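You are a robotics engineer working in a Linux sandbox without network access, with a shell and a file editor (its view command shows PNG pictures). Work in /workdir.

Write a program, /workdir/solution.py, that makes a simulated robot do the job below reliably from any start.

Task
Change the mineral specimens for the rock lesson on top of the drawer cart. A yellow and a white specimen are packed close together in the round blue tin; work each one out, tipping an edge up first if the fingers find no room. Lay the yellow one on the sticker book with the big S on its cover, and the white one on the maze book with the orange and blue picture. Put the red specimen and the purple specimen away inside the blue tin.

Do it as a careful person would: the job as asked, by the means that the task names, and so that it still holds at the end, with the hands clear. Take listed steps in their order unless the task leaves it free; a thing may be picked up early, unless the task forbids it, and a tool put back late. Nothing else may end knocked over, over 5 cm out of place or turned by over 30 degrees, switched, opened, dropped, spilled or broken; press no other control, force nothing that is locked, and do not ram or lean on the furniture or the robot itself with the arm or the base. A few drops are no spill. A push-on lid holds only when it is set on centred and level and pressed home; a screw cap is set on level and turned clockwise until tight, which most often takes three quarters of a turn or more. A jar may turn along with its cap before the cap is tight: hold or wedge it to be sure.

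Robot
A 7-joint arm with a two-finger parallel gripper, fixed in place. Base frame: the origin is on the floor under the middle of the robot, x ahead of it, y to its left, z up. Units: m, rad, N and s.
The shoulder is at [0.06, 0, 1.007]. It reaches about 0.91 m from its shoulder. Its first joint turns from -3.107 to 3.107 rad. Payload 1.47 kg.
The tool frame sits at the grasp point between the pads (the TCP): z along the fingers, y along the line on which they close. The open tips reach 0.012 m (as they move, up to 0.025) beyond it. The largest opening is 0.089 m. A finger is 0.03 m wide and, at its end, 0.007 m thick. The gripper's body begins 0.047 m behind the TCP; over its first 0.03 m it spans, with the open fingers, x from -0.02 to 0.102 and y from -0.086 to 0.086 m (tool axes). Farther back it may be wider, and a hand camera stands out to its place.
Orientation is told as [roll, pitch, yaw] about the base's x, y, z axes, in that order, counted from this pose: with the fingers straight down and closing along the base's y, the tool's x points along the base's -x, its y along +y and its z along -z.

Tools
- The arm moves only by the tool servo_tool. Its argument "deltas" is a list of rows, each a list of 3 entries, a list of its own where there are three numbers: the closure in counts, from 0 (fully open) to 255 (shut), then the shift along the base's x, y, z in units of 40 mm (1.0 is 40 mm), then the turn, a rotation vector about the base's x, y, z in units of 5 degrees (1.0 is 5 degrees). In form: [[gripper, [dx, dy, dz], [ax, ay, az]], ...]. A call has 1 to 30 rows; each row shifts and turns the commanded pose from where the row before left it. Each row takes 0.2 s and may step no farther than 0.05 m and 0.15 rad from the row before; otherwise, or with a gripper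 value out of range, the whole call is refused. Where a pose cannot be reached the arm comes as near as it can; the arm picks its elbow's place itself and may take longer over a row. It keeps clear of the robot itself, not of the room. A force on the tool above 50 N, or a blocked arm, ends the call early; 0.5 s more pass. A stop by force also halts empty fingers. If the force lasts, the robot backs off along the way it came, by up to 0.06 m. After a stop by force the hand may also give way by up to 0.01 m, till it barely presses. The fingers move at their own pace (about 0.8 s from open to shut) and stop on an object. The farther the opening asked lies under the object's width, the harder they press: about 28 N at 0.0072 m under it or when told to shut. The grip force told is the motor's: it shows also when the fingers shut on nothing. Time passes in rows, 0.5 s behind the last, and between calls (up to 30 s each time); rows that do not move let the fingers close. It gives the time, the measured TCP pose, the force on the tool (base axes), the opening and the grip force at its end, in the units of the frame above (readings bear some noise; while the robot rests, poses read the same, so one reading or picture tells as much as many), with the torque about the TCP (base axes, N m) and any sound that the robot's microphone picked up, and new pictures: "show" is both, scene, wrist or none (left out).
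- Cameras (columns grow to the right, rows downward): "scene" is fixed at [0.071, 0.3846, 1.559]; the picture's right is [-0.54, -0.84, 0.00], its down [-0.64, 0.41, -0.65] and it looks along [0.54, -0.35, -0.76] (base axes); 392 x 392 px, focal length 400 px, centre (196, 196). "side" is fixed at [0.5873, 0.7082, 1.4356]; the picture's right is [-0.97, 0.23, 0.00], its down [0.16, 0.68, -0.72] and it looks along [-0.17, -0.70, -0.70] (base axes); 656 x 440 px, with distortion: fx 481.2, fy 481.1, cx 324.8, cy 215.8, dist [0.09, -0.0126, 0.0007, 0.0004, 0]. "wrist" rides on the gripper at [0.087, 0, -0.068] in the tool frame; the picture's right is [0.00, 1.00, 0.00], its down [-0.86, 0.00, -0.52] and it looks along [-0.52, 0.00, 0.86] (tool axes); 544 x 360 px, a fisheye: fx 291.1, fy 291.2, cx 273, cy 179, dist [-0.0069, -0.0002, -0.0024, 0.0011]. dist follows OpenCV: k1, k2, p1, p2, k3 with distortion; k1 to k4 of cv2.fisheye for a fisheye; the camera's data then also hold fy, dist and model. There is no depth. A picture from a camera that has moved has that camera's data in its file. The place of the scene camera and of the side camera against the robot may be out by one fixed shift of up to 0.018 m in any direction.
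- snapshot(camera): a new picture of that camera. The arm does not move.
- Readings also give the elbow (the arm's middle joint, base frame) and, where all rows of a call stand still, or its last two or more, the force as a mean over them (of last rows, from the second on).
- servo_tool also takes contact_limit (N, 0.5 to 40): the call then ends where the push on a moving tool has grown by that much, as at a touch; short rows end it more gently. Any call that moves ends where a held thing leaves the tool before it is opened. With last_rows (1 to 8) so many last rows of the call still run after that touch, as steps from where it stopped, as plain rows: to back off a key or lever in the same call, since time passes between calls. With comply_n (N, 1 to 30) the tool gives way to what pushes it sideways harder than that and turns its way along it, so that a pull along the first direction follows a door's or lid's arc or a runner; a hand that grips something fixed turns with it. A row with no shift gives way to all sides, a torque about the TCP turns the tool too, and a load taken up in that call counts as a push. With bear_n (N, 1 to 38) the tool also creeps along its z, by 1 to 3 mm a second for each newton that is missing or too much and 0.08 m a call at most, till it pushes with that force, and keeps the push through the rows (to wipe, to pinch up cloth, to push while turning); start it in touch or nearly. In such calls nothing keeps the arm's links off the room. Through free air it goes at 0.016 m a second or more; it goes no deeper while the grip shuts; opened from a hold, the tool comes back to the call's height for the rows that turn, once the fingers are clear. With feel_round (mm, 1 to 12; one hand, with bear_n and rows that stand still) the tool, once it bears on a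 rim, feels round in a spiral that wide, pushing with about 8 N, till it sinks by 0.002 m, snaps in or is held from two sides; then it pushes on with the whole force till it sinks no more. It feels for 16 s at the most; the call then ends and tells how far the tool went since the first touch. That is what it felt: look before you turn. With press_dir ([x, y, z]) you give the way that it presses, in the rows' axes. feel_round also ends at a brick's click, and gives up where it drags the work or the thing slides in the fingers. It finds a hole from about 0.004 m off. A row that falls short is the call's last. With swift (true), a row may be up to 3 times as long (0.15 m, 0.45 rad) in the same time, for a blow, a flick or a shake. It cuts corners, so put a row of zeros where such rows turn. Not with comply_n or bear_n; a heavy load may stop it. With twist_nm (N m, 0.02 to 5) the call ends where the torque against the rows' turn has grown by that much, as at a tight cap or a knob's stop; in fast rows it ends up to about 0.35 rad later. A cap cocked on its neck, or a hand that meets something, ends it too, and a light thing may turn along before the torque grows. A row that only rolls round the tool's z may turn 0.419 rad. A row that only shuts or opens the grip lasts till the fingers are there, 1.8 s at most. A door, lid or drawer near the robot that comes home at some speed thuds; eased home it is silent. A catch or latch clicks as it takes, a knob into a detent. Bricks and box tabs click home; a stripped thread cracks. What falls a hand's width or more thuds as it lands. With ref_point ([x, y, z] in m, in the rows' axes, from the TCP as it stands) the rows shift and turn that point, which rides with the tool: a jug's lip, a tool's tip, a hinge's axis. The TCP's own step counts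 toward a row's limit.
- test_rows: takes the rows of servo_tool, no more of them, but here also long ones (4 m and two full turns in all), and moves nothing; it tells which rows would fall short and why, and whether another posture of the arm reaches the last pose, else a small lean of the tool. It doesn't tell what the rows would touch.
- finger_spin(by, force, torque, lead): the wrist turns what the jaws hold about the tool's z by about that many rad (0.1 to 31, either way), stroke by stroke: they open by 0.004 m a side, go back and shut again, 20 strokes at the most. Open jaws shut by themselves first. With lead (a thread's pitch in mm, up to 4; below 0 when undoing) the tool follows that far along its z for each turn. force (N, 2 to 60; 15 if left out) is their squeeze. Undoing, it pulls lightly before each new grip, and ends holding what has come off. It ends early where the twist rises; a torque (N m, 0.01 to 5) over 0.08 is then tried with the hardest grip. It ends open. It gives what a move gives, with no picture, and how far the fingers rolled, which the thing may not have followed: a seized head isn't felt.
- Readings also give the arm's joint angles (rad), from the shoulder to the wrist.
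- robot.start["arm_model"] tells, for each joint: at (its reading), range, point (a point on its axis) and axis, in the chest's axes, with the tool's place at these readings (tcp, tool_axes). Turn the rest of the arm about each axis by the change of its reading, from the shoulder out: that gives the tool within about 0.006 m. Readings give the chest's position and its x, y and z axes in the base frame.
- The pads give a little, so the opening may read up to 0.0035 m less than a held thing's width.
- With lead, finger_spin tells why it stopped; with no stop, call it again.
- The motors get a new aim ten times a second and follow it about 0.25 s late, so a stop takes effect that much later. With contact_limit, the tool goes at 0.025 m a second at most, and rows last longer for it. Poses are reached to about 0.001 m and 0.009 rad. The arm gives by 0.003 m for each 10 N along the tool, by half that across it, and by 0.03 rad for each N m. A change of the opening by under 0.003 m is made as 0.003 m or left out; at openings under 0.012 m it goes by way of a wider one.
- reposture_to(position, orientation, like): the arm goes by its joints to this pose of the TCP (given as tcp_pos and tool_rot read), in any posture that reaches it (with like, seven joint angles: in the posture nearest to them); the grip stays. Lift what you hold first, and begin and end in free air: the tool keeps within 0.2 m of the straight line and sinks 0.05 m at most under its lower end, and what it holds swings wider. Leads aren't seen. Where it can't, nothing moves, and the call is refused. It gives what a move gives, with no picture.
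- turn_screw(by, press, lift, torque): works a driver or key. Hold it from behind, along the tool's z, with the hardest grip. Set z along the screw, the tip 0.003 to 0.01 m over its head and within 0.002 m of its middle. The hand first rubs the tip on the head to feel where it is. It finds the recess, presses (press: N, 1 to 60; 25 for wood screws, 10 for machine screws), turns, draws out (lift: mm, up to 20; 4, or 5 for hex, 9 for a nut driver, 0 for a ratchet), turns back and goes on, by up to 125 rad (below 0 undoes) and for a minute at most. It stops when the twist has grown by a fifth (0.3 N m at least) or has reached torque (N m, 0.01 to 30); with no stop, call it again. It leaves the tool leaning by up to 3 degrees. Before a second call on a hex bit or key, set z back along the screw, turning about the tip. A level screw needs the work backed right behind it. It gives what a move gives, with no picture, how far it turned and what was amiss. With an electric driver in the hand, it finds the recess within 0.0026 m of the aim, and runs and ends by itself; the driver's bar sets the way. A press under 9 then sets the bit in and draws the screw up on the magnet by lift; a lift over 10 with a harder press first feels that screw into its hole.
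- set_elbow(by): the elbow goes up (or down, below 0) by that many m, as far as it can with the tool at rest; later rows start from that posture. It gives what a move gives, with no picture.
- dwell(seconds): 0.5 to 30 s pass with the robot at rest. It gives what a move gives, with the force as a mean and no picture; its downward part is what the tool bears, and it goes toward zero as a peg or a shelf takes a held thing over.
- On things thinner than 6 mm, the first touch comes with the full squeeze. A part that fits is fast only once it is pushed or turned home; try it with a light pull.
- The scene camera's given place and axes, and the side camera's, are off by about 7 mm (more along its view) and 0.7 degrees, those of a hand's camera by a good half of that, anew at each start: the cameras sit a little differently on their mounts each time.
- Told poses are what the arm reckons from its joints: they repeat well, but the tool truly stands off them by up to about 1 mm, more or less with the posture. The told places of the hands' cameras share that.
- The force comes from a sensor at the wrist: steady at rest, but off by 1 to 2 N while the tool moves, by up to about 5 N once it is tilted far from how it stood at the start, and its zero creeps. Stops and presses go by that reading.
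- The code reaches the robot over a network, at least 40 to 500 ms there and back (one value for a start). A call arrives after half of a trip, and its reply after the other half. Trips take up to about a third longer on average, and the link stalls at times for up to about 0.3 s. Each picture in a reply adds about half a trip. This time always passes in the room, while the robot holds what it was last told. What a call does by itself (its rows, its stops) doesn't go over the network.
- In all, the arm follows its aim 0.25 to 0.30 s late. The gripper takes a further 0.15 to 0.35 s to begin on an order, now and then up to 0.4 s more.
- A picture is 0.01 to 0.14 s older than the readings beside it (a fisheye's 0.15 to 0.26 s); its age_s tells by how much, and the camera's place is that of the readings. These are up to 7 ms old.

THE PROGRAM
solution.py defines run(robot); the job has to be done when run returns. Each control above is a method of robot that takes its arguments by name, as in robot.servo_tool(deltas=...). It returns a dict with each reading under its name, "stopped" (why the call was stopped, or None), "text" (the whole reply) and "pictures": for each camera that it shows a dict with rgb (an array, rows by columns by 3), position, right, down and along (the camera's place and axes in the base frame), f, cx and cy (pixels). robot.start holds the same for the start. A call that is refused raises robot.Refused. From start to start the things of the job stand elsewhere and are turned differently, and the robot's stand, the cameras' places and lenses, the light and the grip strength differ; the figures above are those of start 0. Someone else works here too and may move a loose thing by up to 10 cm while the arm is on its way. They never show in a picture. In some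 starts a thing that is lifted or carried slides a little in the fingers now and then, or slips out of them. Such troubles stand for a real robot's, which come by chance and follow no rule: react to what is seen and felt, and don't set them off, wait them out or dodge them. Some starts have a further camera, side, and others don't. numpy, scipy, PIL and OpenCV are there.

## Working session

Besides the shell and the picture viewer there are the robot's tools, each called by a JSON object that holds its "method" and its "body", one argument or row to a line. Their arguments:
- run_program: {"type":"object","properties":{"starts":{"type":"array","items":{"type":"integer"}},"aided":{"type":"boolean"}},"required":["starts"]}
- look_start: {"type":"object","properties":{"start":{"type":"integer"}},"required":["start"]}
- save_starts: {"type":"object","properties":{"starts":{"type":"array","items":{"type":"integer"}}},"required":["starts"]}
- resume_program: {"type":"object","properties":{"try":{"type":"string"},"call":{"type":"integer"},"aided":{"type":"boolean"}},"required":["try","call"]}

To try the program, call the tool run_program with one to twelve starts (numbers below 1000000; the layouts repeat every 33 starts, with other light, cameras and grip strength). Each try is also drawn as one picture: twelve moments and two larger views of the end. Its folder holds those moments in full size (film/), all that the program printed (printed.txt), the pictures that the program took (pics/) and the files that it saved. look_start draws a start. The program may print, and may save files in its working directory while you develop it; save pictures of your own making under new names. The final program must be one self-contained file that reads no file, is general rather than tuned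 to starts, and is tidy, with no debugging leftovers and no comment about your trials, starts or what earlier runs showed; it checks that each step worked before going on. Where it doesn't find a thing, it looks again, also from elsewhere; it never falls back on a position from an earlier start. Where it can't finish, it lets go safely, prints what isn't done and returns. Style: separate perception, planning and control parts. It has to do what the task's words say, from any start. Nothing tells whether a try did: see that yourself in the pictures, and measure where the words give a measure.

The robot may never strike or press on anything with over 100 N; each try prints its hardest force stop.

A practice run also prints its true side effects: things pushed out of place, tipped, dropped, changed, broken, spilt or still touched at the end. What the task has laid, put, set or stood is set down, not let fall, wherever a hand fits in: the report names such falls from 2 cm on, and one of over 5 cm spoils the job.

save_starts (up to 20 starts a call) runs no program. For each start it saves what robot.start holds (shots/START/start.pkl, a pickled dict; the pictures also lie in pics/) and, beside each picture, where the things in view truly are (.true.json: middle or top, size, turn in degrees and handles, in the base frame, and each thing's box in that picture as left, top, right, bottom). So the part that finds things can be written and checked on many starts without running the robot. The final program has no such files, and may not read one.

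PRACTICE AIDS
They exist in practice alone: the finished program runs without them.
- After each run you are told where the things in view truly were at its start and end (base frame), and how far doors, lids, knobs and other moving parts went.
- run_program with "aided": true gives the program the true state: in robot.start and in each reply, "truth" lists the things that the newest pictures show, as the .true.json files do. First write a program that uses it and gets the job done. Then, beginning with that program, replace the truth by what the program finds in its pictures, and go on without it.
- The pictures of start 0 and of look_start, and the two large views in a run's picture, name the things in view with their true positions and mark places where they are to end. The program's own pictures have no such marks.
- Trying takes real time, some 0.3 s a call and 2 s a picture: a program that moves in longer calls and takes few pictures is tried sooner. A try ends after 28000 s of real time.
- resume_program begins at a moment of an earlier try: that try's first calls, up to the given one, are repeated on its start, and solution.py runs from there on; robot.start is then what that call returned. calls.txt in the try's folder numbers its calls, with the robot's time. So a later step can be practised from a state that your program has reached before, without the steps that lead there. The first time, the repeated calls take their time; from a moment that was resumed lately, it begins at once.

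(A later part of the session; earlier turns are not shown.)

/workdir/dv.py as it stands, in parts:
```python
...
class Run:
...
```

```bash
cd /workdir && cat src/p2_planning.py
```

```text
# ---------------------------------------------------------------------------
# Planning
# ---------------------------------------------------------------------------

FULL_OPENING = 0.0888
TIP_DEPTH = 0.024                         # from the TCP to the ends of gripping fingers
PAD_HALF = 0.015
CAMERA_AT = np.array([0.087, 0, -0.068])  # in the tool frame
WALL_MARGIN = 0.010
HOVER_Z = TIN_RIM_Z + 0.030               # empty fingertips travel at this height or above
LIFT = 0.009                              # a specimen travels this high over bare wood
RELEASE_GAP = 0.004                       # each finger draws back this far to let go
LEANS = np.arange(0, 27, 2) * DEG


@dataclass
class Pose:
    """The hand: the point between its fingertips, its turn about the vertical (counted on
    past a full turn, as the wrist winds up) and its lean about the line of closing."""
    tip: np.ndarray
    yaw: float
    lean: float = 0.0

    @property
    def rotation(self):
        return Rotation.from_euler("yz", [-self.lean, self.yaw])

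    @property
    def tcp(self):
        return self.place(np.zeros(3))

    def place(self, tool_points):
        return self.tip + self.rotation.apply((tool_points - (0, 0, TIP_DEPTH)) * (-1, 1, -1))

    def at_height(self, z):
        return replace(self, tip=np.r_[self.tip[:2], z])

    def shifted(self, x=0.0, y=0.0, z=0.0):
        return replace(self, tip=self.tip + (x, y, z))


@dataclass
class Grasp:
    pose: Pose
    opening: float     # on the way down
    width: float       # of the specimen between the pads
    shape: np.ndarray  # its outline in the hand: along the pads, along the line of closing
    overhang: float    # of its foot under the fingertips
    cost: float


def hand_hull(opening):
    """Outermost points of the fingers, knuckles, body, camera and wrist, in the tool frame."""
    knuckle = np.interp(opening, (0, 0.05, FULL_OPENING), (0.064, 0.075, 0.086))
    boxes = [((-PAD_HALF, PAD_HALF), opening / 2 + 0.013, (TIP_DEPTH,)),
             ((-0.020, 0.020), knuckle, (-0.050, -0.075)),
             ((-0.038, 0.038), 0.053, (-0.047, -0.160)),
             ((-0.057,), 0.030, (-0.086, -0.123)),
             ((0.125,), 0.030, (-0.055, -0.110))]
    points = [(x, side * y, z) for xs, y, zs in boxes for x in xs for side in (-1, 1) for z in zs]
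    wrist = [(*0.045 * direction(angle), -z) for angle in np.arange(0, 360, 30) * DEG
             for z in np.arange(0.16, 0.35, 0.015)]
    return np.array(points + wrist)


def wall_room(pose, hull, world):
    """How much nearer to the wall and its picture frame the hand may go."""
    x, _, z = pose.place(hull).T
    frame = np.interp(z, (FRAME_Z - 0.04, FRAME_Z), (0, FRAME_DEPTH))
    return (world.wall - WALL_MARGIN - frame - x).min()


def lean_limits(yaw, hull, world, inside_tin):
    """For each of LEANS, the largest x at which the fingertips may work."""
    tip = np.r_[0, 0, HOVER_Z - 0.01 if inside_tin else CART_Z + 0.02]
    return np.array([wall_room(Pose(tip, yaw, lean), hull, world) for lean in LEANS])


def wrist_yaws(xy, step):
    """The turns of the hand that the wrist allows over a place, each with a cost."""
    middle = np.arctan2(xy[1], xy[0] - 0.06) - 180 * DEG
    yaws = np.arange(-450, 90, step) * DEG
    strain = abs(yaws - middle) / DEG
    return [(yaw, max(0, s - 180) / 40) for yaw, s in zip(yaws, strain) if s <= 205]


def straight_path(start, goal, step):
    """Poses from start to goal, one for each row of a move."""
    ends = np.array([[*pose.tip, pose.yaw, pose.lean] for pose in (start, goal)])
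    span = ends[1] - ends[0]
    count = int(max(length(span[:3]) / step, length(span[3:]) / 0.13)) + 1
    return [Pose(row[:3], *row[3:]) for row in np.linspace(*ends, count + 1)[1:]]


def off_the_wall(path, opening, world):
    """The path, bent away from the wall where the hand would come too near."""
    hull = hand_hull(opening)
    return [pose.shifted(x=min(0, wall_room(pose, hull, world) + 0.001)) for pose in path]


def overview_pose(cart):
    return Pose(np.r_[cart - (0.078, 0), CART_Z + 0.366], 0.0)


def view_pose(xy, height=0.18, yaw=-90 * DEG, back=0.0):
    """The hand camera this high over a place and this far back from it, the fingers out of the way."""
    pose = Pose(np.zeros(3), yaw, np.arctan2(back, height) - 17 * DEG)
    eye = np.r_[xy - back * direction(yaw), CART_Z + 0.01 + height]
    return replace(pose, tip=eye - pose.place(CAMERA_AT))


def search_poses(world):
    """Further places to look from when the overview misses something."""
    spots = [world.cart + CART_HALF * (x, y) / 2 for x, y in ((1, 1), (-1, 1), (-1, -1), (1, -1))]
    return [view_pose(xy, 0.28) for xy in [world.tin, *spots] if xy is not None]


def calibration_poses(world):
    maze, sticker = world.books["maze book"].centre, world.books["sticker book"].centre
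    return [view_pose(maze, 0.25, -10 * DEG, 0.05), view_pose(maze),
            view_pose(sticker), view_pose(sticker, 0.25, -170 * DEG, 0.05)]


def lies_at(world, colour, goal):
    """Whether the specimen lies down in the tin, or well within the cover of the book."""
    stone = world.stones[colour]
    if goal == "tin":
        return length(stone.centre - world.tin) < TIN_INNER - 0.008 and stone.z < TIN_RIM_Z - 0.010
    return world.books[goal].distance(stone.centre) < -0.024


def support_z(world, points):
    """Height of the highest surface under these points."""
    if world.in_tin(points).any():
        return TIN_FLOOR_Z
    return max([CART_Z] + [BOOK_Z[name] for name, book in world.books.items()
                           if book.distance(points).min() < 0.003])


def clearance(world, colour, points, inside_tin):
    """The gap from each set of points to the tin's wall and to the other specimens."""
    radius = np.hypot(*np.moveaxis(points - world.tin, -1, 0))
    gaps = TIN_INNER - radius.max(-1) if inside_tin else radius.min(-1) - TIN_OUTER
    for stone in world.others(colour):
        if world.in_tin(stone.centre) == inside_tin:
            gaps[gaps > 0] = np.minimum(gaps[gaps > 0], stone.distance(points[gaps > 0]).min(-1))
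    return gaps


def tightness(gap, roomy):
    """The cost of a gap, rising steeply as it closes."""
    return 6 * np.maximum(0, 1 - gap / roomy) ** 2


def finger_outline(side, face, lean):
    """What a finger sweeps on its way down, with its pad at `face` on the line of closing."""
    shear = 0.034 * np.tan(lean)
    layers = ((PAD_HALF, 0.0), (PAD_HALF, 0.007), (0.009, 0.013))
    return np.array([(along, face + side * depth) for half, depth in layers
                     for along in np.linspace(-half - shear, half, 7)])


def pinch_cost(shape, offset, lean, raised):
    """How badly flat pads, this far along the outline and raised by this much, would hold it."""
    along, across = shape.T
    touching = (along[across < across.min() + 0.001], along[across > across.max() - 0.001])
    spans = np.array([(part.min(), part.max()) for part in touching])
    on_pad = np.clip(spans, offset - 0.011, offset + 0.011)
    off_pad = np.maximum(0, np.maximum(spans[:, 0] - on_pad[:, 1], on_pad[:, 0] - spans[:, 1])).sum()
    low, high = on_pad[:, 0].max(), on_pad[:, 1].min()
    skew = max(0, low - high)
    lever = (low + high) / 2 if skew else np.clip(0, low, high)
    pad_edge = raised + (max(low, lever) - offset + PAD_HALF) * np.sin(lean)
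    return (off_pad / 0.002 + skew / 0.003 + abs(lever) / 0.003 + abs(lever - offset) / 0.01
            + max(0, pad_edge - 0.002) / 0.001)


def plan_grasp(world, colour, failed_yaws=()):
    """The best way to take the specimen from above, or None if the fingers find no room."""
    stone = world.stones[colour]
    centre, border = stone.centre, stone.border()
    inside_tin, foot = world.in_tin(centre), support_z(world, centre)
    narrowest = np.ptp(border @ direction(np.arange(180) * DEG), axis=0).min()
    gaps = np.arange(0.008, 0.001, -0.001)
    grasps = []
    for yaw, strain in wrist_yaws(centre, 5):
        frame = axes(yaw)
        shape = (border - centre) @ frame.T
        flanks = {-1: shape[:, 1].min(), 1: shape[:, 1].max()}
        width = flanks[1] - flanks[-1]
        limits = lean_limits(yaw, hand_hull(width + 2 * gaps[0]), world, inside_tin)
        failures = sum(abs(np.sin(yaw - failed)) < 0.2 for failed in failed_yaws)
        turn_cost = strain + abs(yaw) / 5 + (width - narrowest) / 0.005 + 3 * max(0, failures - 1)
        for offset in np.arange(-0.015, 0.016, 0.003):
            leans = LEANS[limits > (centre + offset * frame[0])[0]]
            if not len(leans):
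                continue
            lean, faces, fingers, cost = leans[0], [], [], turn_cost
            for side, flank in flanks.items():
                options = centre + np.array([finger_outline(side, flank + side * gap, lean) + (offset, 0)
                                             for gap in gaps]) @ frame
                free = clearance(world, colour, options, inside_tin)
                costs = np.where(free > 0.001, tightness(free, 0.007) + tightness(gaps, 0.008), np.inf)
                faces.append(flank + side * gaps[costs.argmin()])
                fingers.append(options[costs.argmin()])
                cost += costs.min()
            if np.isfinite(cost):
                floor = support_z(world, np.vstack(fingers))
                cost += pinch_cost(shape, offset, lean, floor - foot) + lean / (12 * DEG)
                tip = np.r_[centre + (offset, np.mean(faces)) @ frame,
                            floor + (0.002 if floor > CART_Z else 0.001) + PAD_HALF * np.sin(lean)]
                grasps.append(Grasp(Pose(tip, yaw, lean), np.ptp(faces), width,
                                    shape - (offset, flanks[1] - width / 2), tip[2] - foot, cost))
    return min(grasps, key=lambda grasp: grasp.cost, default=None)


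def goal_spots(world, colour, goal, barred):
    """Places for the specimen's middle at a goal, a cost for each, and the surface's height."""
    if goal == "tin":
        spots = grid(world.tin, 0.038, 0.0015).reshape(-1, 2)
        spots = spots[length(spots - world.tin) < 0.038]
        return spots, np.zeros(len(spots)), TIN_FLOOR_Z
    if goal == "cart":
        spots = grid(world.cart - (0.02, 0), CART_HALF - 0.075, 0.008).reshape(-1, 2)
        room = np.min([clearance(world, colour, spots[:, None], False),
                       *(book.distance(spots) for book in world.books.values()),
                       *(length(spots - xy) - TIN_OUTER for xy in barred)], 0)
        cost = 4 * tightness(room, 0.055) + length(spots - world.stones[colour].centre) / 0.04
        best = cost.argsort()[:150]
        return spots[best], cost[best], CART_Z
    book = world.books[goal]
    spots = book.centre + grid((0, 0), np.array(BOOK_HALF[goal]) - 0.03, 0.005).reshape(-1, 2) @ axes(book.angle)
    return spots, length(spots - book.centre) / 0.008, BOOK_Z[goal]


def plan_placing(world, colour, grasp, goal, barred=()):
    """The hand's pose for setting the held specimen down at the goal, or None if it has no room."""
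    spots, spot_costs, surface = goal_spots(world, colour, goal, barred)
    first_in_tin = goal == "tin" and not any(world.in_tin(stone.centre) for stone in world.others(colour))
    middle, face = grasp.shape.mean(0), grasp.width / 2 + RELEASE_GAP
    hull = hand_hull(2 * face)
    tilts = abs(LEANS - grasp.pose.lean)
    bodies = np.array([np.vstack([grasp.shape[::2], finger_outline(-1, -face, lean),
                                  finger_outline(1, face, lean)]) for lean in LEANS])
    options = []
    for yaw, strain in wrist_yaws(spots.mean(0), 5):
        frame = axes(yaw)
        tips = spots - middle @ frame
        allowed = np.where(lean_limits(yaw, hull, world, goal == "tin") > tips[:, :1], tilts, np.inf)
        lean = allowed.argmin(1)
        free = clearance(world, colour, tips[:, None] + (bodies @ frame)[lean], goal == "tin")
        costs = (spot_costs + strain + tightness(free, 0.006 if goal == "tin" else 0.012)
                 + allowed.min(1) / (8 * DEG) + abs(yaw - grasp.pose.yaw) / 4)
        if first_in_tin:  # keep to the far half, so that the near half stays free
            costs -= (tips[:, 0] + (grasp.shape @ frame)[:, 0].min() - world.tin[0]) / 0.0011
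        costs[free < 0.001] = np.inf
        best = costs.argmin()
        if np.isfinite(costs[best]):
            options.append((costs[best], Pose(np.r_[tips[best], surface + grasp.overhang], yaw, LEANS[lean[best]])))
    return min(options, key=lambda option: option[0])[1] if options else None


def plan_carry(world, colour, grasp, start, goal):
    """A low path for the held specimen, to just over the goal. It rises only to pass over
    other things, and then by enough to clear them even if the specimen slides in the fingers."""
    stone = world.stones[colour]
    spare = np.clip(stone.z - support_z(world, stone.centre) + 0.002, 0.012, 0.022)

    def raised(pose):
        xy = pose.tip[:2]
        things = [(TIN_RIM_Z, length(xy - world.tin) - TIN_OUTER)]
        things += [(BOOK_Z[name], book.distance(xy)) for name, book in world.books.items()]
        things += [(other.z + 0.014, other.distance(xy)) for other in world.others(colour)]
        foot = max(top + spare - 1.5 * max(0, distance - 0.05) for top, distance in things)
        return pose.at_height(max(foot, CART_Z + LIFT) + grasp.overhang)

    return straight_path(start, raised(start), 0.012) + [*map(raised, straight_path(start, goal, 0.014))]


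def plan_tipping(world, colour):
    """Where shut fingertips bear on the specimen's hemmed-in edge, and the pull that frees it."""
    stone = world.stones[colour]
    centre, inside_tin = stone.centre, world.in_tin(stone.centre)
    pulls = 0.02 * direction(np.arange(0, 360, 15) * DEG).T
    moved = stone.border() + pulls[:, None] / 2
    room = np.minimum(clearance(world, colour, moved, inside_tin), -world.off_cart(moved).max(-1))
    pull, hull = pulls[room.argmax()], hand_hull(0.012)
    options = []
    for yaw, strain in wrist_yaws(centre, 15):
        for outward in (0.4, 0.2, 0.0, -0.2):
            spot = centre - outward * pull
            for lean in LEANS[lean_limits(yaw, hull, world, inside_tin) > spot[0]][:1]:
                fingers = np.vstack([finger_outline(side, side * 0.006, lean) for side in (-1, 1)])
                if abs(length(spot + fingers @ axes(yaw) - world.tin) - TIN_INNER - 0.002).min() > 0.004:
                    options.append((strain + abs(yaw) / 5 + 3 * lean - 5 * outward,
                                    Pose(np.r_[spot, stone.z - 0.004], yaw, lean)))
    if not options:
        raise Setback(f"no finger reaches the {colour} specimen")
    return min(options, key=lambda option: option[0])[1], pull
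```

```bash
cd /workdir && cat src/p3_control.py src/p9_debug.py; cat build.sh ed.py rep.py seg.sh dv.py
```

```text
# ---------------------------------------------------------------------------
# Control
# ---------------------------------------------------------------------------

SQUEEZE = 0.004   # the jaws are asked to close this far under the specimen's width
AWKWARD = 3.0     # a grasp of higher cost only serves to draw the specimen into the open
ATTEMPTS = 9      # for each specimen


class Arm:
    """Moves of the hand and the fingers."""

    def __init__(self, robot):
        self.robot, self.state = robot, robot.start
        self.world = None
        self.opening = FULL_OPENING
        x, y, _ = self.state["tcp_pos"]
        self.aim_at_reading(np.arctan2(y, x) - np.pi - self.state["joint angles"][6])

    @property
    def width(self):
        return self.state["gripper_width"]

    def reading(self):
        return np.array(self.state["tcp_pos"]), Rotation.from_euler("xyz", self.state["tool_rot"])

    def aim_at_reading(self, rough_yaw):
        self.aim = self.reading()
        _, pitch, yaw = self.state["tool_rot"]
        yaw += 2 * np.pi * round((rough_yaw - yaw) / (2 * np.pi))
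        self.pose = Pose(self.aim[0] + self.aim[1].apply((0, 0, -TIP_DEPTH)), yaw, -pitch)

    def rows_to(self, pose):
        shift = pose.tcp - self.aim[0]
        turn = (pose.rotation * self.aim[1].inv()).as_rotvec()
        parts = int(max(length(shift) / 0.048, length(turn) / 0.145)) + 1
        self.pose, self.aim = pose, (pose.tcp, pose.rotation)
        return [(shift / parts, turn / parts)] * parts

    def send(self, rows, **options):
        closure = int(np.clip(round(255 * (1 - self.opening / FULL_OPENING)), 0, 255))
        deltas = [[closure, (shift / 0.04).tolist(), (turn / (5 * DEG)).tolist()] for shift, turn in rows]
        self.state = self.robot.servo_tool(deltas=deltas, **options)

    def follow(self, path, **options):
        """Go along a path; tell whether the hand got to its end."""
        if self.world:
            path = off_the_wall(path, max(self.opening, self.width), self.world)
        while path:
            rows, first_yaw = [], self.pose.yaw
            while path and len(rows) < 26:
                rows += self.rows_to(path.pop(0))
            self.send(rows, **options)
            position, rotation = self.reading()
            off = max(length(position - self.aim[0]), 0.1 * (rotation * self.aim[1].inv()).magnitude())
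            if self.state["stopped"] or off > 0.005:
                self.aim_at_reading((first_yaw + self.pose.yaw) / 2)
                return False
        return True

    def approach(self, goal, step=0.035, **options):
        return self.follow(straight_path(self.pose, goal, step), **options)

    def move(self, goal, step=0.035):
        if not self.approach(goal, step):
            raise Setback(self.state["stopped"] or "a pose is out of reach")

    def feel(self, goal, step):
        """Creep towards a pose; tell whether something was touched on the way."""
        return not self.approach(goal, step, contact_limit=3.5)

    def rise(self, z):
        if self.pose.tip[2] < z:
            self.approach(self.pose.at_height(z), 0.012)

    def rest(self, rows=2):
        self.send([(np.zeros(3), np.zeros(3))] * rows)
        if self.state["stopped"]:
            self.aim_at_reading(self.pose.yaw)

    def set_fingers(self, opening):
        self.opening = opening
        self.rest()

    def holds(self):
        return self.width > max(0.014, self.opening + 0.0012)

    def close_on(self, width):
        """Close until the pads press on something, firmly but not hard; tell whether they do."""
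        self.set_fingers(width - SQUEEZE)
        while not self.holds() and self.opening > max(0.016, width - 0.016):
            self.set_fingers(self.opening - 0.0035)
        if self.holds() and abs(self.width - self.opening - SQUEEZE) > 0.001:
            width = self.width
            self.set_fingers(width + 0.003)
            self.set_fingers(width - SQUEEZE)
        return self.holds()


class Job:
    """Looks, moves one specimen, and looks again until all lie where they belong."""

    def __init__(self, robot):
        self.robot, self.arm = robot, Arm(robot)
        self.world = None
        self.mount = np.zeros(6)
        self.held = None  # colour and grasp of the specimen in the fingers
        self.attempts = dict.fromkeys(GOALS, 0)
        self.failed_yaws = {colour: [] for colour in GOALS}

    # Looking

    def shoot(self, camera="wrist"):
        return self.robot.snapshot(camera=camera)["pictures"][camera]

    def look(self, pose=None):
        """A picture of the hand camera, from the given pose or from where it is."""
        if pose:
            self.arm.opening = FULL_OPENING
            self.arm.approach(pose)
        self.arm.rest(1)
        picture = Picture(self.shoot(), self.mount)
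        return picture.balance(self.world.cart) if self.world else picture

    def fixed_views(self):
        return (Picture(self.shoot(name)) for name in self.robot.start["pictures"] if name != "wrist")

    def locate_cart(self):
        def views():
            yield from self.fixed_views()
            for y in (0.0, 0.25, -0.25):
                yield self.look(Pose(np.array([0.36, y, CART_Z + 0.42]), -30 * DEG, 20 * DEG))

        for picture in views():
            cart = find_cart(picture, (0.55, 0), (0.5, 0.8), 0.005)
            if cart is not None and find_tin(picture.balance(cart), cart) is not None:
                self.world = self.arm.world = World(cart)
                return
        raise Setback("the cart with the tin is not in sight")

    def survey(self):
        """Find everything anew, from above the cart and if need be from elsewhere."""
        world = self.world
        pictures = [self.look(overview_pose(world.cart))]
        cart = find_cart(pictures[0], world.cart, CART_HALF + 0.08, 0.002)
        if cart is not None:
            world.cart = cart

        def further_views():
            yield from map(self.look, search_poses(world))
            yield from (picture.balance(world.cart) for picture in self.fixed_views())

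        def seek(find, further=further_views()):
            for picture in pictures:
                if (found := find(picture)) is not None:
                    return found
            for picture in further:
                pictures.append(picture)
                if (found := find(picture)) is not None:
                    return found
            return None

        tin = seek(lambda picture: find_tin(picture, world.cart))
        books = {name: seek(lambda picture: find_book(picture, name, world.cart)) for name in BOOK_Z}
        if tin is None or not all(books.values()):
            raise Setback("the tin or a book is not in sight")
        world.tin, world.books = tin, books
        for colour in GOALS:
            stone = seek(lambda picture: find_stone(picture, colour, world, world.cart, CART_HALF + 0.03, 0.0015))
            last = world.stones.pop(colour, None)
            if stone:
                unmoved = last and last.measured and length(stone.centre - last.centre) < 0.012
                world.stones[colour] = last if unmoved else stone
        return pictures[0]

    def calibrate(self):
        for _ in range(3):
            pictures = [self.survey(), *map(self.look, calibration_poses(self.world))]
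            mount = fit_mount([picture.data for picture in pictures], self.world.books.values())
            if mount is not None:
                self.mount = mount
                return
        print("The hand camera's views do not agree; going on with its told place.")

    def inspect(self, spot):
        """Measure what lies at a place, or in the tin there, in two close views; give the colours."""
        world = self.world
        at_tin = world.in_tin(spot)
        if at_tin:
            spot = world.tin
        pictures = [self.look(view_pose(spot, back=back)) for back in (0.025, -0.025)]
        if at_tin:
            tins = [find_tin(picture, world.cart) for picture in pictures]
            if any(tin is None or length(tin - spot) > 0.03 for tin in tins):
                raise Setback("the tin is not where it was")
            world.tin = np.mean(tins, 0)
        seen = []
        for colour in GOALS:
            stones = [find_stone(picture, colour, world, spot, 0.09, 0.0006) for picture in pictures]
            if (all(stones) and length(stones[0].centre - spot) < 0.06
                    and length(stones[0].centre - stones[1].centre) < 0.02):
                world.stones[colour] = merge_views(pictures, stones)
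                seen.append(colour)
        return seen

    # Handling

    def check_hold(self):
        if not self.arm.holds():
            colour, self.held = self.held[0], None
            raise Setback(f"the {colour} specimen slipped out of the fingers")

    def tip_free(self, colour):
        """Bear on the specimen's edge and draw it out to where the fingers fit beside it."""
        arm = self.arm
        pose, pull = plan_tipping(self.world, colour)
        arm.set_fingers(0.012)
        arm.move(pose.at_height(HOVER_Z))
        if arm.feel(pose, 0.0015):
            arm.send([(np.r_[pull, 0] / 10, np.zeros(3))] * 10, bear_n=4)
            arm.aim_at_reading(pose.yaw)
        arm.rise(HOVER_Z)

    def pick(self, colour, grasp):
        arm, pose = self.arm, grasp.pose
        arm.set_fingers(grasp.opening)
        arm.move(pose.at_height(HOVER_Z))
        touched = arm.feel(pose, 0.003)
        if touched:
            arm.move(arm.pose.shifted(z=0.0012))
        if not still_there(self.look(), colour, self.world):
            raise Setback(f"the {colour} specimen is not where it was")
        self.failed_yaws[colour].append(pose.yaw)
        if touched and arm.pose.tip[2] > max(pose.tip[2] + 0.004, self.world.stones[colour].z - 0.008):
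            raise Setback(f"the fingers met something beside the {colour} specimen")
        if not arm.close_on(grasp.width):
            raise Setback(f"the fingers missed the {colour} specimen")
        before, width, low = self.look(), arm.width, arm.pose
        arm.approach(low.shifted(z=LIFT), 0.003)
        slid = slid_in_fingers(before, self.look(), colour, self.world)
        if slid or not arm.holds() or arm.width < width - 0.0015:
            arm.feel(low, 0.001)
            self.release()
            raise Setback(f"the {colour} specimen slid in the fingers")
        self.failed_yaws[colour].clear()
        self.held = colour, replace(grasp, width=arm.width)

    def lower(self, pose):
        """Feel the specimen down onto its surface, edging off what is in the way; tell if it is down."""
        arm, world = self.arm, self.world
        colour, grasp = self.held
        spot = pose.tip[:2] + grasp.shape.mean(0) @ axes(pose.yaw)
        neighbours = [stone.centre for stone in world.others(colour) if world.in_tin(stone.centre)]
        for tries_left in (3, 2, 1, 0):
            touched = arm.feel(pose.shifted(z=0.005), 0.0025) or arm.feel(pose.shifted(z=-0.008), 0.001)
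            short = arm.pose.tip[2] - pose.tip[2]
            if touched and short < 0.006:
                return True
            self.check_hold()
            if not touched or not world.in_tin(spot):
                return touched and short < 0.02
            on_rim = short > 0.018
            if not tries_left or not (on_rim or neighbours):
                return not on_rim
            way = world.tin - spot if on_rim else spot - neighbours[0]
            pose = pose.shifted(*0.0025 * way / (length(way) + 1e-9))
            arm.rise(arm.pose.tip[2] + 0.005)
            arm.move(pose.at_height(arm.pose.tip[2]))

    def release(self):
        self.held = None
        self.arm.set_fingers(self.arm.width + 2 * RELEASE_GAP)
        self.arm.rise(HOVER_Z)

    def put(self, pose, goal):
        """Carry the held specimen over the goal and set it down; tell whether that worked."""
        colour, grasp = self.held
        arrived = self.arm.follow(plan_carry(self.world, colour, grasp, self.arm.pose, pose))
        self.check_hold()
        if arrived and (goal == "cart" or goal_in_place(self.look(), goal, self.world)) and self.lower(pose):
            outline = pose.tip[:2] + grasp.shape @ axes(pose.yaw)
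            self.world.stones[colour] = Stone(outline, pose.tip[2] + STONE_WAIST)
            self.release()
        return not self.held

    def put_aside(self):
        """Set the held specimen down on a free part of the cart, or at worst where it is."""
        barred = []
        while len(barred) < 3 and (pose := plan_placing(self.world, *self.held, "cart", barred)):
            if self.put(pose, "cart"):
                return
            barred.append(pose.tip[:2])
        self.arm.feel(self.arm.pose.at_height(CART_Z), 0.002)
        self.release()

    def transfer(self, colour, goal):
        """Bring a specimen to a goal, or else make the room that this needs."""
        world = self.world
        from_tin = length(world.stones[colour].centre - world.tin)
        if from_tin > TIN_INNER and (goal == "tin" or from_tin < 2 * TIN_OUTER):
            self.inspect(world.tin)
        grasp = plan_grasp(world, colour, self.failed_yaws[colour])
        world.stones[colour].measured = False
        if grasp is None:
            self.tip_free(colour)
            return
        awkward = grasp.cost > AWKWARD and from_tin > TIN_INNER and self.attempts[colour] < ATTEMPTS / 2
        self.pick(colour, grasp)
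        pose = None if awkward else plan_placing(world, *self.held, goal)
        if not (pose and self.put(pose, goal)):
            self.put_aside()

    def stand_clear(self):
        """Set down what is held, free the fingers and lift them over the things."""
        if self.held:
            self.arm.feel(self.arm.pose.at_height(CART_Z), 0.002)
        if self.held or self.arm.holds():
            self.release()
        self.arm.rise(HOVER_Z)

    # The job as a whole

    def undone(self):
        stones = self.world.stones if self.world else {}
        return [colour for colour, goal in GOALS.items()
                if not (colour in stones and stones[colour].measured and lies_at(self.world, colour, goal))]

    def next_colour(self):
        """The next specimen in the job's order; a stubborn one lets its fellow go first."""
        for step in STEPS:
            waiting = [colour for colour in step if colour in self.undone()
                       and colour in self.world.stones and self.attempts[colour] < ATTEMPTS]
            if waiting:
                return min(waiting, key=lambda colour: self.attempts[colour] // 3)
        return None

    def advance(self, colour):
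        """Look closely at a specimen and move it unless it is in its place; tell whether it was."""
        if colour not in self.inspect(self.world.stones[colour].centre):
            del self.world.stones[colour]
            raise Setback(f"the {colour} specimen is not where it was")
        if lies_at(self.world, colour, GOALS[colour]):
            return True
        self.transfer(colour, GOALS[colour])
        return False

    def work(self):
        self.locate_cart()
        self.calibrate()
        self.survey()
        while colour := self.next_colour():
            try:
                if self.advance(colour) and self.next_colour():
                    continue
            except Setback as setback:
                print(f"Setback: {setback}.")
                self.stand_clear()
            self.attempts[colour] += 1
            self.survey()


def run(robot):
    job = Job(robot)
    try:
        job.work()
    except (Setback, robot.Refused) as trouble:
        print(f"Stopped: {trouble}.")
        job.stand_clear()
    for colour in job.undone():
        print(f"Not done: the {colour} specimen is not at the {GOALS[colour]}.")
    if not job.undone():
        print("All four specimens are in their places.")


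# ---- development harness (not part of the final program)
import pickle, traceback, time as _time
_F=open('dbg.txt','a'); _LOG=[]
def _p(*a): print(*a,file=_F,flush=True)
def _fmt(v):
    if isinstance(v,Pose): return 'Pose(%s yaw %.0f lean %.0f)'%(np.round(v.tip,4),v.yaw/DEG,v.lean/DEG)
    if isinstance(v,Grasp): return 'Grasp(%s open %.4f w %.4f cost %.2f)'%(_fmt(v.pose),v.opening,v.width,v.cost)
    if isinstance(v,Stone): return 'Stone(%s z %.4f)'%(np.round(v.centre,4),v.z)
    if isinstance(v,np.ndarray): return str(np.round(v,4))
    if isinstance(v,tuple): return ' '.join(map(_fmt,v))
    return str(v)
def _wrap(name):
    f=globals()[name]
    def g(*a,**k):
        t=_time.process_time(); r=f(*a,**k); _p('  *',name,[x for x in a if isinstance(x,str)],'->',_fmt(r),'%.1fs'%(_time.process_time()-t))
        if name.startswith('plan_'):
            w=a[0]; _LOG.append((name,dict(cart=w.cart,tin=w.tin,books={n:(b.centre,b.angle) for n,b in w.books.items()},stones={n:(s.outline,s.z) for n,s in w.stones.items()},colour=a[1])))
        if name=='fit_mount': _LOG.append((name,r))
        return r
    globals()[name]=g
for _n in ('plan_grasp','plan_placing','plan_tipping','still_there','goal_in_place','fit_mount','merge_views','slid_in_fingers'): _wrap(_n)
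class _Spy:
    def __init__(s,r): s.r=r; s.start=r.start; s.Refused=r.Refused; s.n=0; s.T={}; s.truth(r.start)
    def truth(s,l):
        for t in l.get('truth') or []:
            k=t['name'].split()[0]
            if k in('pyrite','quartz','jasper','amethyst','notions','sticker','puzzle'):
                v=(t['centre'],t['yaw'],t['tilt'])
                if s.T.get(k)!=v: _p('      truth',k,*v)
                s.T[k]=v
    def servo_tool(s,**k):
        l=s.r.servo_tool(**k); s.n+=1
        _p(s.n,'t',l['time_s'],len(k['deltas']),'rows',{a:b for a,b in k.items() if a!='deltas'} or '',l['tcp_pos'],np.round(np.degrees(l['tool_rot'])).astype(int),'g',k['deltas'][0][0],l['gripper_width'],l['finger_force'],l['ft_force'],'J7',l['joint angles'][6],(l['stopped'] or '')[:70])
        s.truth(l); return l
    def snapshot(s,**k):
        l=s.r.snapshot(**k); s.n+=1; _p(s.n,'snap',k['camera']); s.truth(l)
        d=dict(l['pictures'][k['camera']]); d['rgb']=cv2.imencode('.png',np.asarray(d['rgb']))[1]; _LOG.append(('snap',s.n,d,dict(s.T))); return l
    def __getattr__(s,n):
        f=getattr(s.r,n)
        def g(**k):
            s.n+=1; _p(s.n,n,k if n!='test_rows' else ''); return f(**k)
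        return g
_run=run
def run(robot):
    try: _run(_Spy(robot))
    except Exception: _p(traceback.format_exc()); raise
    finally: pickle.dump(_LOG,open('log.pkl','wb'))
cd /workdir
cat src/p0_head.py src/p1_perception.py src/p2_planning.py src/p3_control.py | if [ "$1" = final ]; then grep -v "#DBG"; else cat; fi > sol.py
if [ "$1" = final ]; then cp sol.py solution.py; else cat sol.py $1 src/p9_debug.py > solution.py; fi
python -c "import sol" && wc -l sol.py
def sub(f,a,b,n=1):
    p='/workdir/src/'+{0:'p0_head.py',1:'p1_perception.py',2:'p2_planning.py',3:'p3_control.py',9:'p9_debug.py'}[f]
    s=open(p).read()
    if isinstance(a,tuple):
        i=s.index(a[0]); j=s.index(a[1],i) if a[1] else len(s); s=s[:i]+b+s[j:]
    else:
        assert s.count(a)==n,(s.count(a),a); s=s.replace(a,b)
    open(p,'w').write(s)
import sys,glob,re
for d in sorted(glob.glob(f'runs/{sys.argv[1]}_start*'),key=lambda d:int(re.findall(r'start(\d+)',d)[0])):
    o=[]; L=open(d+'/dbg.txt').read().splitlines(); T={}
    for i,l in enumerate(L):
        if m:=re.search(r"plan_grasp \['(\w)\w+'\] -> (?:None|.*yaw (\S+) lean (\d+).* w (\S+) cost (\S+)\))",l):
            o.append(f"\n    {m[1]}:none" if m[2] is None else f"| {m[1]} {m[2]}/{m[3]} w{float(m[4])*1e3:.0f} c{float(m[5]):.1f}")
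        elif 'plan_placing' in l and ('None' in l or 'cart' in l): o.append('P:'+('None' if 'None' in l else 'cart'))
        elif 'plan_tipping' in l: o.append('TIP')
        elif l.startswith('seat'): o.append('s'+l[5:])
        elif 'slid_in' in l: pass
        elif '-> False' in l or 'fit_mount [] -> None' in l: o.append(l.split()[1]+'!')
        elif 'Traceback' in l: o.append('CRASH '+L[-2])
        elif 'held thing left' in l:
            j=i+1
            while j<len(L) and 'truth' in L[j]:
                k=L[j].split()[1]; p=eval(re.search(r'\[.*\]',L[j])[0]); o.append('SLIP@%s %s from %s to %s'%(l.split()[0],k[:3],T[k],p)); j+=1
            if j==i+1: o.append('SLIP@'+l.split()[0])
        elif 'stopped' in l and ' 14 rows' not in l and ' 13 rows' not in l: o.append('stop@%s z%s'%(l.split()[0],re.search(r', (\S+)\]',l)[1]))
        if 'truth' in l: T[l.split()[1]]=eval(re.search(r'\[.*\]',l)[0])
    print(d[14:],' '.join(o)[:600])
awk -v a=$2 -v b=$3 '/^[0-9]+ /{n=$1} n>=a&&n<=b' /workdir/runs/$1/dbg.txt | grep -v snap | grep -v " 1 rows  " | grep -v merge_views | sed 's/contact_limit/cl/; s/stopped in row/STOP/; s/ J7 [^ ]*//' | cut -c1-135
from sol import *
import pickle,glob,re,time
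from mont import mont
KN={'yellow':'pyrite','white':'quartz','red':'jasper','purple':'amethyst'}
class Run:
    def __init__(s,d):
        s.d=d; L=pickle.load(open(f'runs/{d}/log.pkl','rb')); s.L=L
        s.mount=[e[1] for e in L if e[0]=='fit_mount'][-1]
        s.snaps={e[1]:e for e in L if e[0]=='snap' and e[2].get('model')=='fisheye'}
        s.plans=[e for e in L if e[0].startswith('plan_')]
        s.cart=s.plans[0][1]['cart']
    def pic(s,n):
        d=dict(s.snaps[n][2]); d['rgb']=cv2.imdecode(d['rgb'],1); return Picture(d,s.mount).balance(s.cart)
    def overviews(s): return [n for n,e in s.snaps.items() if e[2]['position'][2]>1.2]
    def true_world(s,n):
        T=s.snaps[n][3]
        return World(s.cart,np.array(T['notions'][0][:2]),{b:Book(b,np.array(T[k][0][:2]),T[k][1]*DEG) for b,k in(('maze book','puzzle'),('sticker book','sticker'))}),{c:np.array(T[k][0][:2]) for c,k in KN.items()}
    def world(s,i):
        w=s.plans[i][1]; return World(w['cart'],w['tin'],{n:Book(n,*b) for n,b in w['books'].items()},{n:Stone(*v) for n,v in w['stones'].items()})
def bgr(v): return cv2.cvtColor(np.uint8(np.clip(v.rgb,0,1)*255),cv2.COLOR_RGB2BGR)
def fmt(v):
    if isinstance(v,Pose): return 'Pose(%s yaw %.0f lean %.0f)'%(np.round(v.tip,4),v.yaw/DEG,v.lean/DEG)
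    if isinstance(v,Grasp): return 'Grasp(%s open %.4f w %.4f cost %.2f)'%(fmt(v.pose),v.opening,v.width,v.cost)
```

```bash
cd /workdir && python rep.py 011; sh seg.sh 011_start15 95 175
```

```text
2 | y -10/0 w32 c0.8 s3.5 | w 0/0 w35 c0.2 s0.4 | r -65/8 w39 c1.3 s0.4 | p -130/0 w36 c0.5 s0.1
3 | y -10/0 w32 c0.7 s2.6 | w 5/4 w35 c0.6 s0.3 | r 10/12 w47 c3.8 s0.3 P:cart | r -110/0 w38 c0.4 s2.4 | p -80/0 w36 c0.3 s0.4
5 | y -10/0 w32 c0.8 s3.3 | w 0/4 w35 c0.6 s0.9 | r 45/0 w38 c0.3 s1.9 | p 0/0 w37 c0.3 s0.2
7 | y -10/0 w31 c0.8 s3.0 | w 0/4 w34 c0.5 s0.3 | r 0/8 w39 c1.0 s1.1 | p 5/0 w36 c0.0 s0.3
8 | y -10/0 w32 c0.5 s3.5 | w 5/4 w35 c0.5 s0.9 SLIP@71 qua from [0.624, 0.228, 0.817] to [0.631, 0.234, 0.808] SLIP@71 not from [0.6, 0.227, 0.81] to [0.603, 0.226, 0.81] | w 5/4 w35 c1.6 s2.2 | r 0/14 w40 c2.1 s0.5 | p -5/0 w38 c0.3 s0.2
14 | y -10/0 w32 c0.8 s3.2 | w 0/0 w35 c0.2 s0.1 | r 0/6 w39 c0.5 s2.8 stop@110 z0.8234 | r 0/6 w39 c0.5 s2.7 stop@142 z0.8261 | p -20/0 w37 c0.1 s0.0
15 | y -10/0 w32 c0.5 s3.0 | w 10/0 w33 c0.2 s0.3 | r -45/10 w41 c1.9 SLIP@107 SLIP@110 jas from [0.595, 0.337, 0.801] to [0.596, 0.335, 0.801] s10.4 stop@113 z0.8224 | r -40/10 w41 c1.8 SLIP@141 jas from [0.596, 0.332, 0.801] to [0.598, 0.329, 0.801] s8.3 stop@144 z0.8207 | r -30/10 w41 c1.8 SLIP@172 jas from [0.599, 0.329, 0.801] to [0.6, 0.327, 0.801] s8.9 stop@175 z0.8221 | p -60/6 w38 c0.7 s0.2 | r -20/10 w41 c1.7 SLIP@240 jas from [0.601, 0.326, 0.801] to [0.603, 0.325, 0.801] s10.3 stop@243 z0.8195 | r -10/10 w40 c1.7 SLIP@269 jas from [0.605, 0.325, 0.801] to [0.607, 0.323, 0.801] s11.1 s
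16 | y -10/0 w32 c0.5 s4.1 stop@37 z0.8207 | y -10/0 w31 c0.4 s5.1 | y -10/0 w32 c3.6 s4.1 stop@83 z0.8208 | w 5/4 w35 c0.5 s1.1 | y -25/0 w33 c4.4 s3.4 | r 5/0 w39 c0.1 s0.9 | p 0/12 w37 c2.1 still_there! | p -80/0 w38 c0.5 s0.3
17 | y -10/0 w32 c0.8 s4.4 | y -10/0 w32 c1.0 s3.7 | y -10/0 w32 c4.0 s3.7 | w 5/0 w35 c0.4 SLIP@106 qua from [0.585, 0.171, 0.808] to [0.584, 0.172, 0.808] SLIP@106 not from [0.561, 0.17, 0.81] to [0.561, 0.17, 0.81] s11.1 | w 0/0 w35 c0.1 s0.3 | y -25/0 w34 c4.2 s3.9 stop@167 z0.8231 | y -25/0 w32 c2.3 s2.4 SLIP@190 pyr from [0.532, 0.171, 0.814] to [0.534, 0.154, 0.805] | y -135/0 w44 c5.4 s1.7 SLIP@212 pyr from [0.534, 0.155, 0.813] to [0.496, 0.315, 0.799] SLIP@212 sti from [0.425, 0.325, 0.793] to [0.421, 0.326, 0.793] | y -10/0 w36 c0.0 SLIP@228 pyr from [0.496, 0.315, 0.799] to [0.496, 0.
18 | y -10/0 w32 c0.7 s3.3 | w 5/4 w34 c0.6 s0.1 | r -85/0 w38 c0.3 s0.2 | p -25/0 w38 c0.4 s0.2
19 | y -10/0 w32 c0.7 s2.8 | w 5/0 w35 c0.4 s0.0 SLIP@71 qua from [0.59, 0.171, 0.817] to [0.597, 0.179, 0.808] SLIP@71 not from [0.566, 0.17, 0.81] to [0.567, 0.17, 0.81] | w 0/0 w36 c3.1 s0.2 | r 20/2 w39 c0.3 s0.4 | p -15/0 w37 c0.1 s0.1
97 t 130.3 3 rows  [0.5133, 0.094, 0.8816] [  0  25 -90] g 0 0.0888 0.1 [0.0, -0.2, 1.0] 
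  * plan_grasp ['red'] -> Grasp(Pose([0.596  0.3355 0.7936] yaw -45 lean 10) open 0.0569 w 0.0409 cost 1.85) 0.3s
100 t 133.7 2 rows  [0.5136, 0.094, 0.8824] [  0  25 -90] g 92 0.0568 0.0 [0.4, -0.1, 0.7] 
101 t 136.7 8 rows  [0.5881, 0.338, 0.885] [  0 -10 -45] g 92 0.0568 0.3 [0.3, 0.2, 0.2] 
102 t 142.7 23 rows {'cl': 3.5} [0.593, 0.339, 0.8167] [  0 -10 -45] g 92 0.0568 0.2 [0.5, -0.2, 0.4] 
  * still_there ['red'] -> True 0.0s
105 t 145.2 2 rows  [0.5926, 0.3399, 0.8205] [  0 -10 -45] g 149 0.0388 15.7 [0.4, 0.4, 4.6] 
      truth jasper [0.594, 0.336, 0.802] 98.0 6
106 t 146.9 2 rows  [0.593, 0.3403, 0.8207] [  0 -10 -45] g 135 0.0416 0.0 [0.4, 0.0, 0.3] 
      truth jasper [0.595, 0.337, 0.801] 105.0 0
107 t 149.2 2 rows  [0.593, 0.3395, 0.82] [  0 -10 -45] g 155 0.0444 1.4 [0.4, -0.3, 0.7] STOP 2: the held thing left the tool; the com
      truth jasper [0.595, 0.337, 0.801] 105.0 2
110 t 151.7 4 rows  [0.5925, 0.3393, 0.8295] [  0 -10 -45] g 155 0.0344 0.1 [0.4, -0.1, 0.5] STOP 4: the held thing left the tool; the 
      truth jasper [0.596, 0.335, 0.801] 105.0 0
seat 10.4
  * slid_in_fingers ['red'] -> True 0.0s
113 t 155.4 10 rows {'cl': 3.5} [0.5928, 0.3397, 0.8224] [  0 -10 -45] g 155 0.0348 1.0 [-0.1, -0.2, 1.4] STOP 10: the force on the too
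      truth jasper [0.596, 0.335, 0.801] 105.0 2
114 t 156.7 2 rows  [0.5927, 0.3396, 0.8223] [  0 -10 -45] g 132 0.0428 0.1 [0.2, -0.1, 0.7] 
      truth jasper [0.596, 0.334, 0.801] 105.0 0
115 t 158.5 6 rows  [0.5885, 0.3391, 0.8837] [  0 -10 -45] g 132 0.0428 0.0 [0.4, -0.3, 0.3] 
116 t 161.5 12 rows  [0.3949, 0.1652, 1.1796] [0 0 0] g 0 0.0888 0.1 [0.3, -0.2, 0.1] 
119 t 166.5 13 rows  [0.5617, 0.2794, 0.8992] [  0   9 -90] g 0 0.0888 0.1 [0.3, -0.1, 0.9] 
122 t 168.6 3 rows  [0.5608, 0.2555, 0.8819] [  0  25 -90] g 0 0.0888 0.1 [-0.6, -0.1, 0.9] 
125 t 171.3 5 rows  [0.5137, 0.1178, 0.8993] [  0   9 -90] g 0 0.0888 0.1 [0.2, 0.1, 0.8] 
128 t 173.4 3 rows  [0.5148, 0.0933, 0.882] [  0  25 -90] g 0 0.0888 0.1 [0.2, -0.5, 1.0] 
  * plan_grasp ['red'] -> Grasp(Pose([0.5984 0.3321 0.7936] yaw -40 lean 10) open 0.0567 w 0.0407 cost 1.79) 0.3s
131 t 176.6 2 rows  [0.5146, 0.0936, 0.8822] [  0  25 -90] g 92 0.0568 0.0 [-0.1, -0.2, 0.7] 
132 t 179.0 9 rows  [0.5893, 0.3345, 0.8836] [  0 -10 -40] g 92 0.0568 0.0 [0.3, -0.1, 0.4] 
133 t 184.2 23 rows {'cl': 3.5} [0.5935, 0.3345, 0.817] [  0 -10 -40] g 92 0.0568 0.0 [0.4, 0.1, 0.5] 
  * still_there ['red'] -> True 0.0s
136 t 186.9 2 rows  [0.5938, 0.3352, 0.8188] [  0 -10 -40] g 150 0.0392 17.1 [-0.7, -0.2, 3.7] 
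      truth jasper [0.596, 0.333, 0.801] 107.0 1
137 t 188.5 2 rows  [0.5932, 0.3342, 0.8168] [  0 -10 -40] g 134 0.0423 0.1 [0.2, 0.3, 0.5] 
      truth jasper [0.596, 0.333, 0.801] 107.0 0
138 t 190.3 2 rows  [0.5937, 0.335, 0.8191] [  0 -10 -40] g 154 0.038 17.3 [-1.0, -0.3, 3.6] 
      truth jasper [0.596, 0.332, 0.801] 109.0 2
141 t 192.7 4 rows  [0.594, 0.3339, 0.8254] [  0 -10 -40] g 154 0.0356 0.1 [0.1, 0.0, 0.5] STOP 4: the held thing left the tool; the co
      truth jasper [0.598, 0.329, 0.801] 110.0 0
seat 8.3
  * slid_in_fingers ['red'] -> True 0.0s
144 t 196.1 9 rows {'cl': 3.5} [0.594, 0.3343, 0.8207] [  0 -10 -40] g 154 0.036 6.1 [0.0, 0.2, 1.3] STOP 9: the force on the tool chan
      truth jasper [0.598, 0.33, 0.801] 110.0 3
145 t 197.3 2 rows  [0.594, 0.3342, 0.8205] [  0 -10 -40] g 129 0.044 0.1 [0.2, 0.2, 0.6] 
      truth jasper [0.599, 0.329, 0.801] 110.0 0
146 t 199.1 6 rows  [0.5906, 0.3337, 0.8834] [  0 -10 -40] g 129 0.044 0.1 [0.1, 0.3, 0.5] 
147 t 202.1 12 rows  [0.3957, 0.1636, 1.1805] [0 0 0] g 0 0.0888 0.0 [0.3, -0.2, 0.7] 
150 t 207.3 13 rows  [0.5616, 0.275, 0.8994] [  0   9 -90] g 0 0.0888 0.0 [0.0, 0.1, 0.7] 
153 t 209.4 3 rows  [0.5616, 0.2495, 0.8822] [  1  25 -90] g 0 0.0888 0.2 [0.2, 0.0, 0.8] 
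156 t 212.3 5 rows  [0.5148, 0.1178, 0.8999] [  0  10 -90] g 0 0.0888 0.0 [0.0, 0.0, 0.7] 
159 t 214.4 3 rows  [0.515, 0.0932, 0.8821] [  0  25 -90] g 0 0.0888 0.0 [-0.1, 0.1, 0.9] 
  * plan_grasp ['red'] -> Grasp(Pose([0.6014 0.3277 0.7936] yaw -30 lean 10) open 0.0567 w 0.0407 cost 1.77) 0.3s
162 t 217.5 2 rows  [0.5151, 0.0935, 0.8823] [  0  25 -90] g 92 0.0568 0.2 [-0.1, 0.1, 1.0] 
163 t 220.2 10 rows  [0.5933, 0.3303, 0.8844] [  0 -10 -30] g 92 0.0568 0.0 [-0.1, 0.4, 0.6] 
164 t 225.4 23 rows {'cl': 3.5} [0.5981, 0.3301, 0.8171] [  0 -10 -30] g 92 0.0568 0.1 [0.0, 0.3, 0.7] 
  * still_there ['red'] -> True 0.0s
167 t 228.0 2 rows  [0.598, 0.3309, 0.8199] [  0 -10 -30] g 149 0.0392 16.9 [-0.5, 0.9, 4.1] 
      truth jasper [0.599, 0.329, 0.801] 113.0 4
168 t 229.5 2 rows  [0.5984, 0.3295, 0.8179] [  0 -10 -30] g 134 0.0423 0.0 [0.1, 0.2, 0.7] 
      truth jasper [0.599, 0.329, 0.801] 114.0 0
169 t 231.5 2 rows  [0.5982, 0.3302, 0.8188] [  0 -10 -30] g 154 0.0396 14.8 [-0.6, 0.1, 3.3] 
      truth jasper [0.599, 0.329, 0.801] 115.0 3
172 t 233.5 4 rows  [0.5984, 0.3293, 0.8257] [  0 -10 -30] g 154 0.0328 0.1 [0.1, 0.0, 0.9] STOP 4: the held thing left the tool; the c
      truth jasper [0.6, 0.327, 0.801] 120.0 0
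      truth jasper [0.601, 0.327, 0.801] 120.0 0
seat 8.9
  * slid_in_fingers ['red'] -> True 0.0s
175 t 236.6 9 rows {'cl': 3.5} [0.598, 0.3293, 0.8221] [  0 -10 -30] g 154 0.0356 1.2 [-0.4, -0.1, 1.7] STOP 8: the force on the tool c
      truth jasper [0.601, 0.327, 0.801] 120.0 2
```

```bash
cd /workdir && cat mont.py; cat > t10.py <<'E'
from dv import *
r=Run('011_start15')
print(sorted(r.snaps)[25:50])
ims=[]
for n in (90,93,104,109,112,135,140,143):
    if n in r.snaps:
        d=r.snaps[n][2]; im=cv2.imdecode(d['rgb'],1)[...,::-1]
        ims.append(cv2.resize(im[60:360,122:422],None,fx=1.5,fy=1.5,interpolation=cv2.INTER_CUBIC))
print(len(ims))
while len(ims)%4: ims.append(np.zeros_like(ims[0]))
cv2.imwrite('v/a.png',np.vstack([np.hstack(ims[i:i+4]) for i in range(0,len(ims),4)]))
E
python t10.py
```

```text
import sys,cv2,numpy as np
def mont(files,out,cols,scale=1.0,labels=None):
    ims=[cv2.imread(f) if isinstance(f,str) else f for f in files]
    ims=[cv2.resize(i,None,fx=scale,fy=scale,interpolation=cv2.INTER_CUBIC if scale>1 else cv2.INTER_AREA) for i in ims]
    h=max(i.shape[0] for i in ims);w=max(i.shape[1] for i in ims)
    rows=(len(ims)+cols-1)//cols
    M=np.zeros((rows*h,cols*w,3),np.uint8)
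    for k,i in enumerate(ims):
        i=i.copy()
        if labels: 
            cv2.putText(i,str(labels[k]),(4,16),0,0.5,(0,0,0),3);cv2.putText(i,str(labels[k]),(4,16),0,0.5,(0,255,255),1)
        M[k//cols*h:k//cols*h+i.shape[0],k%cols*w:k%cols*w+i.shape[1]]=i
    cv2.imwrite(out,M)
[93, 96, 99, 104, 109, 112, 118, 121, 124, 127, 130, 135, 140, 143, 149, 152, 155, 158, 161, 166, 171, 174, 180, 183, 186]
8
```

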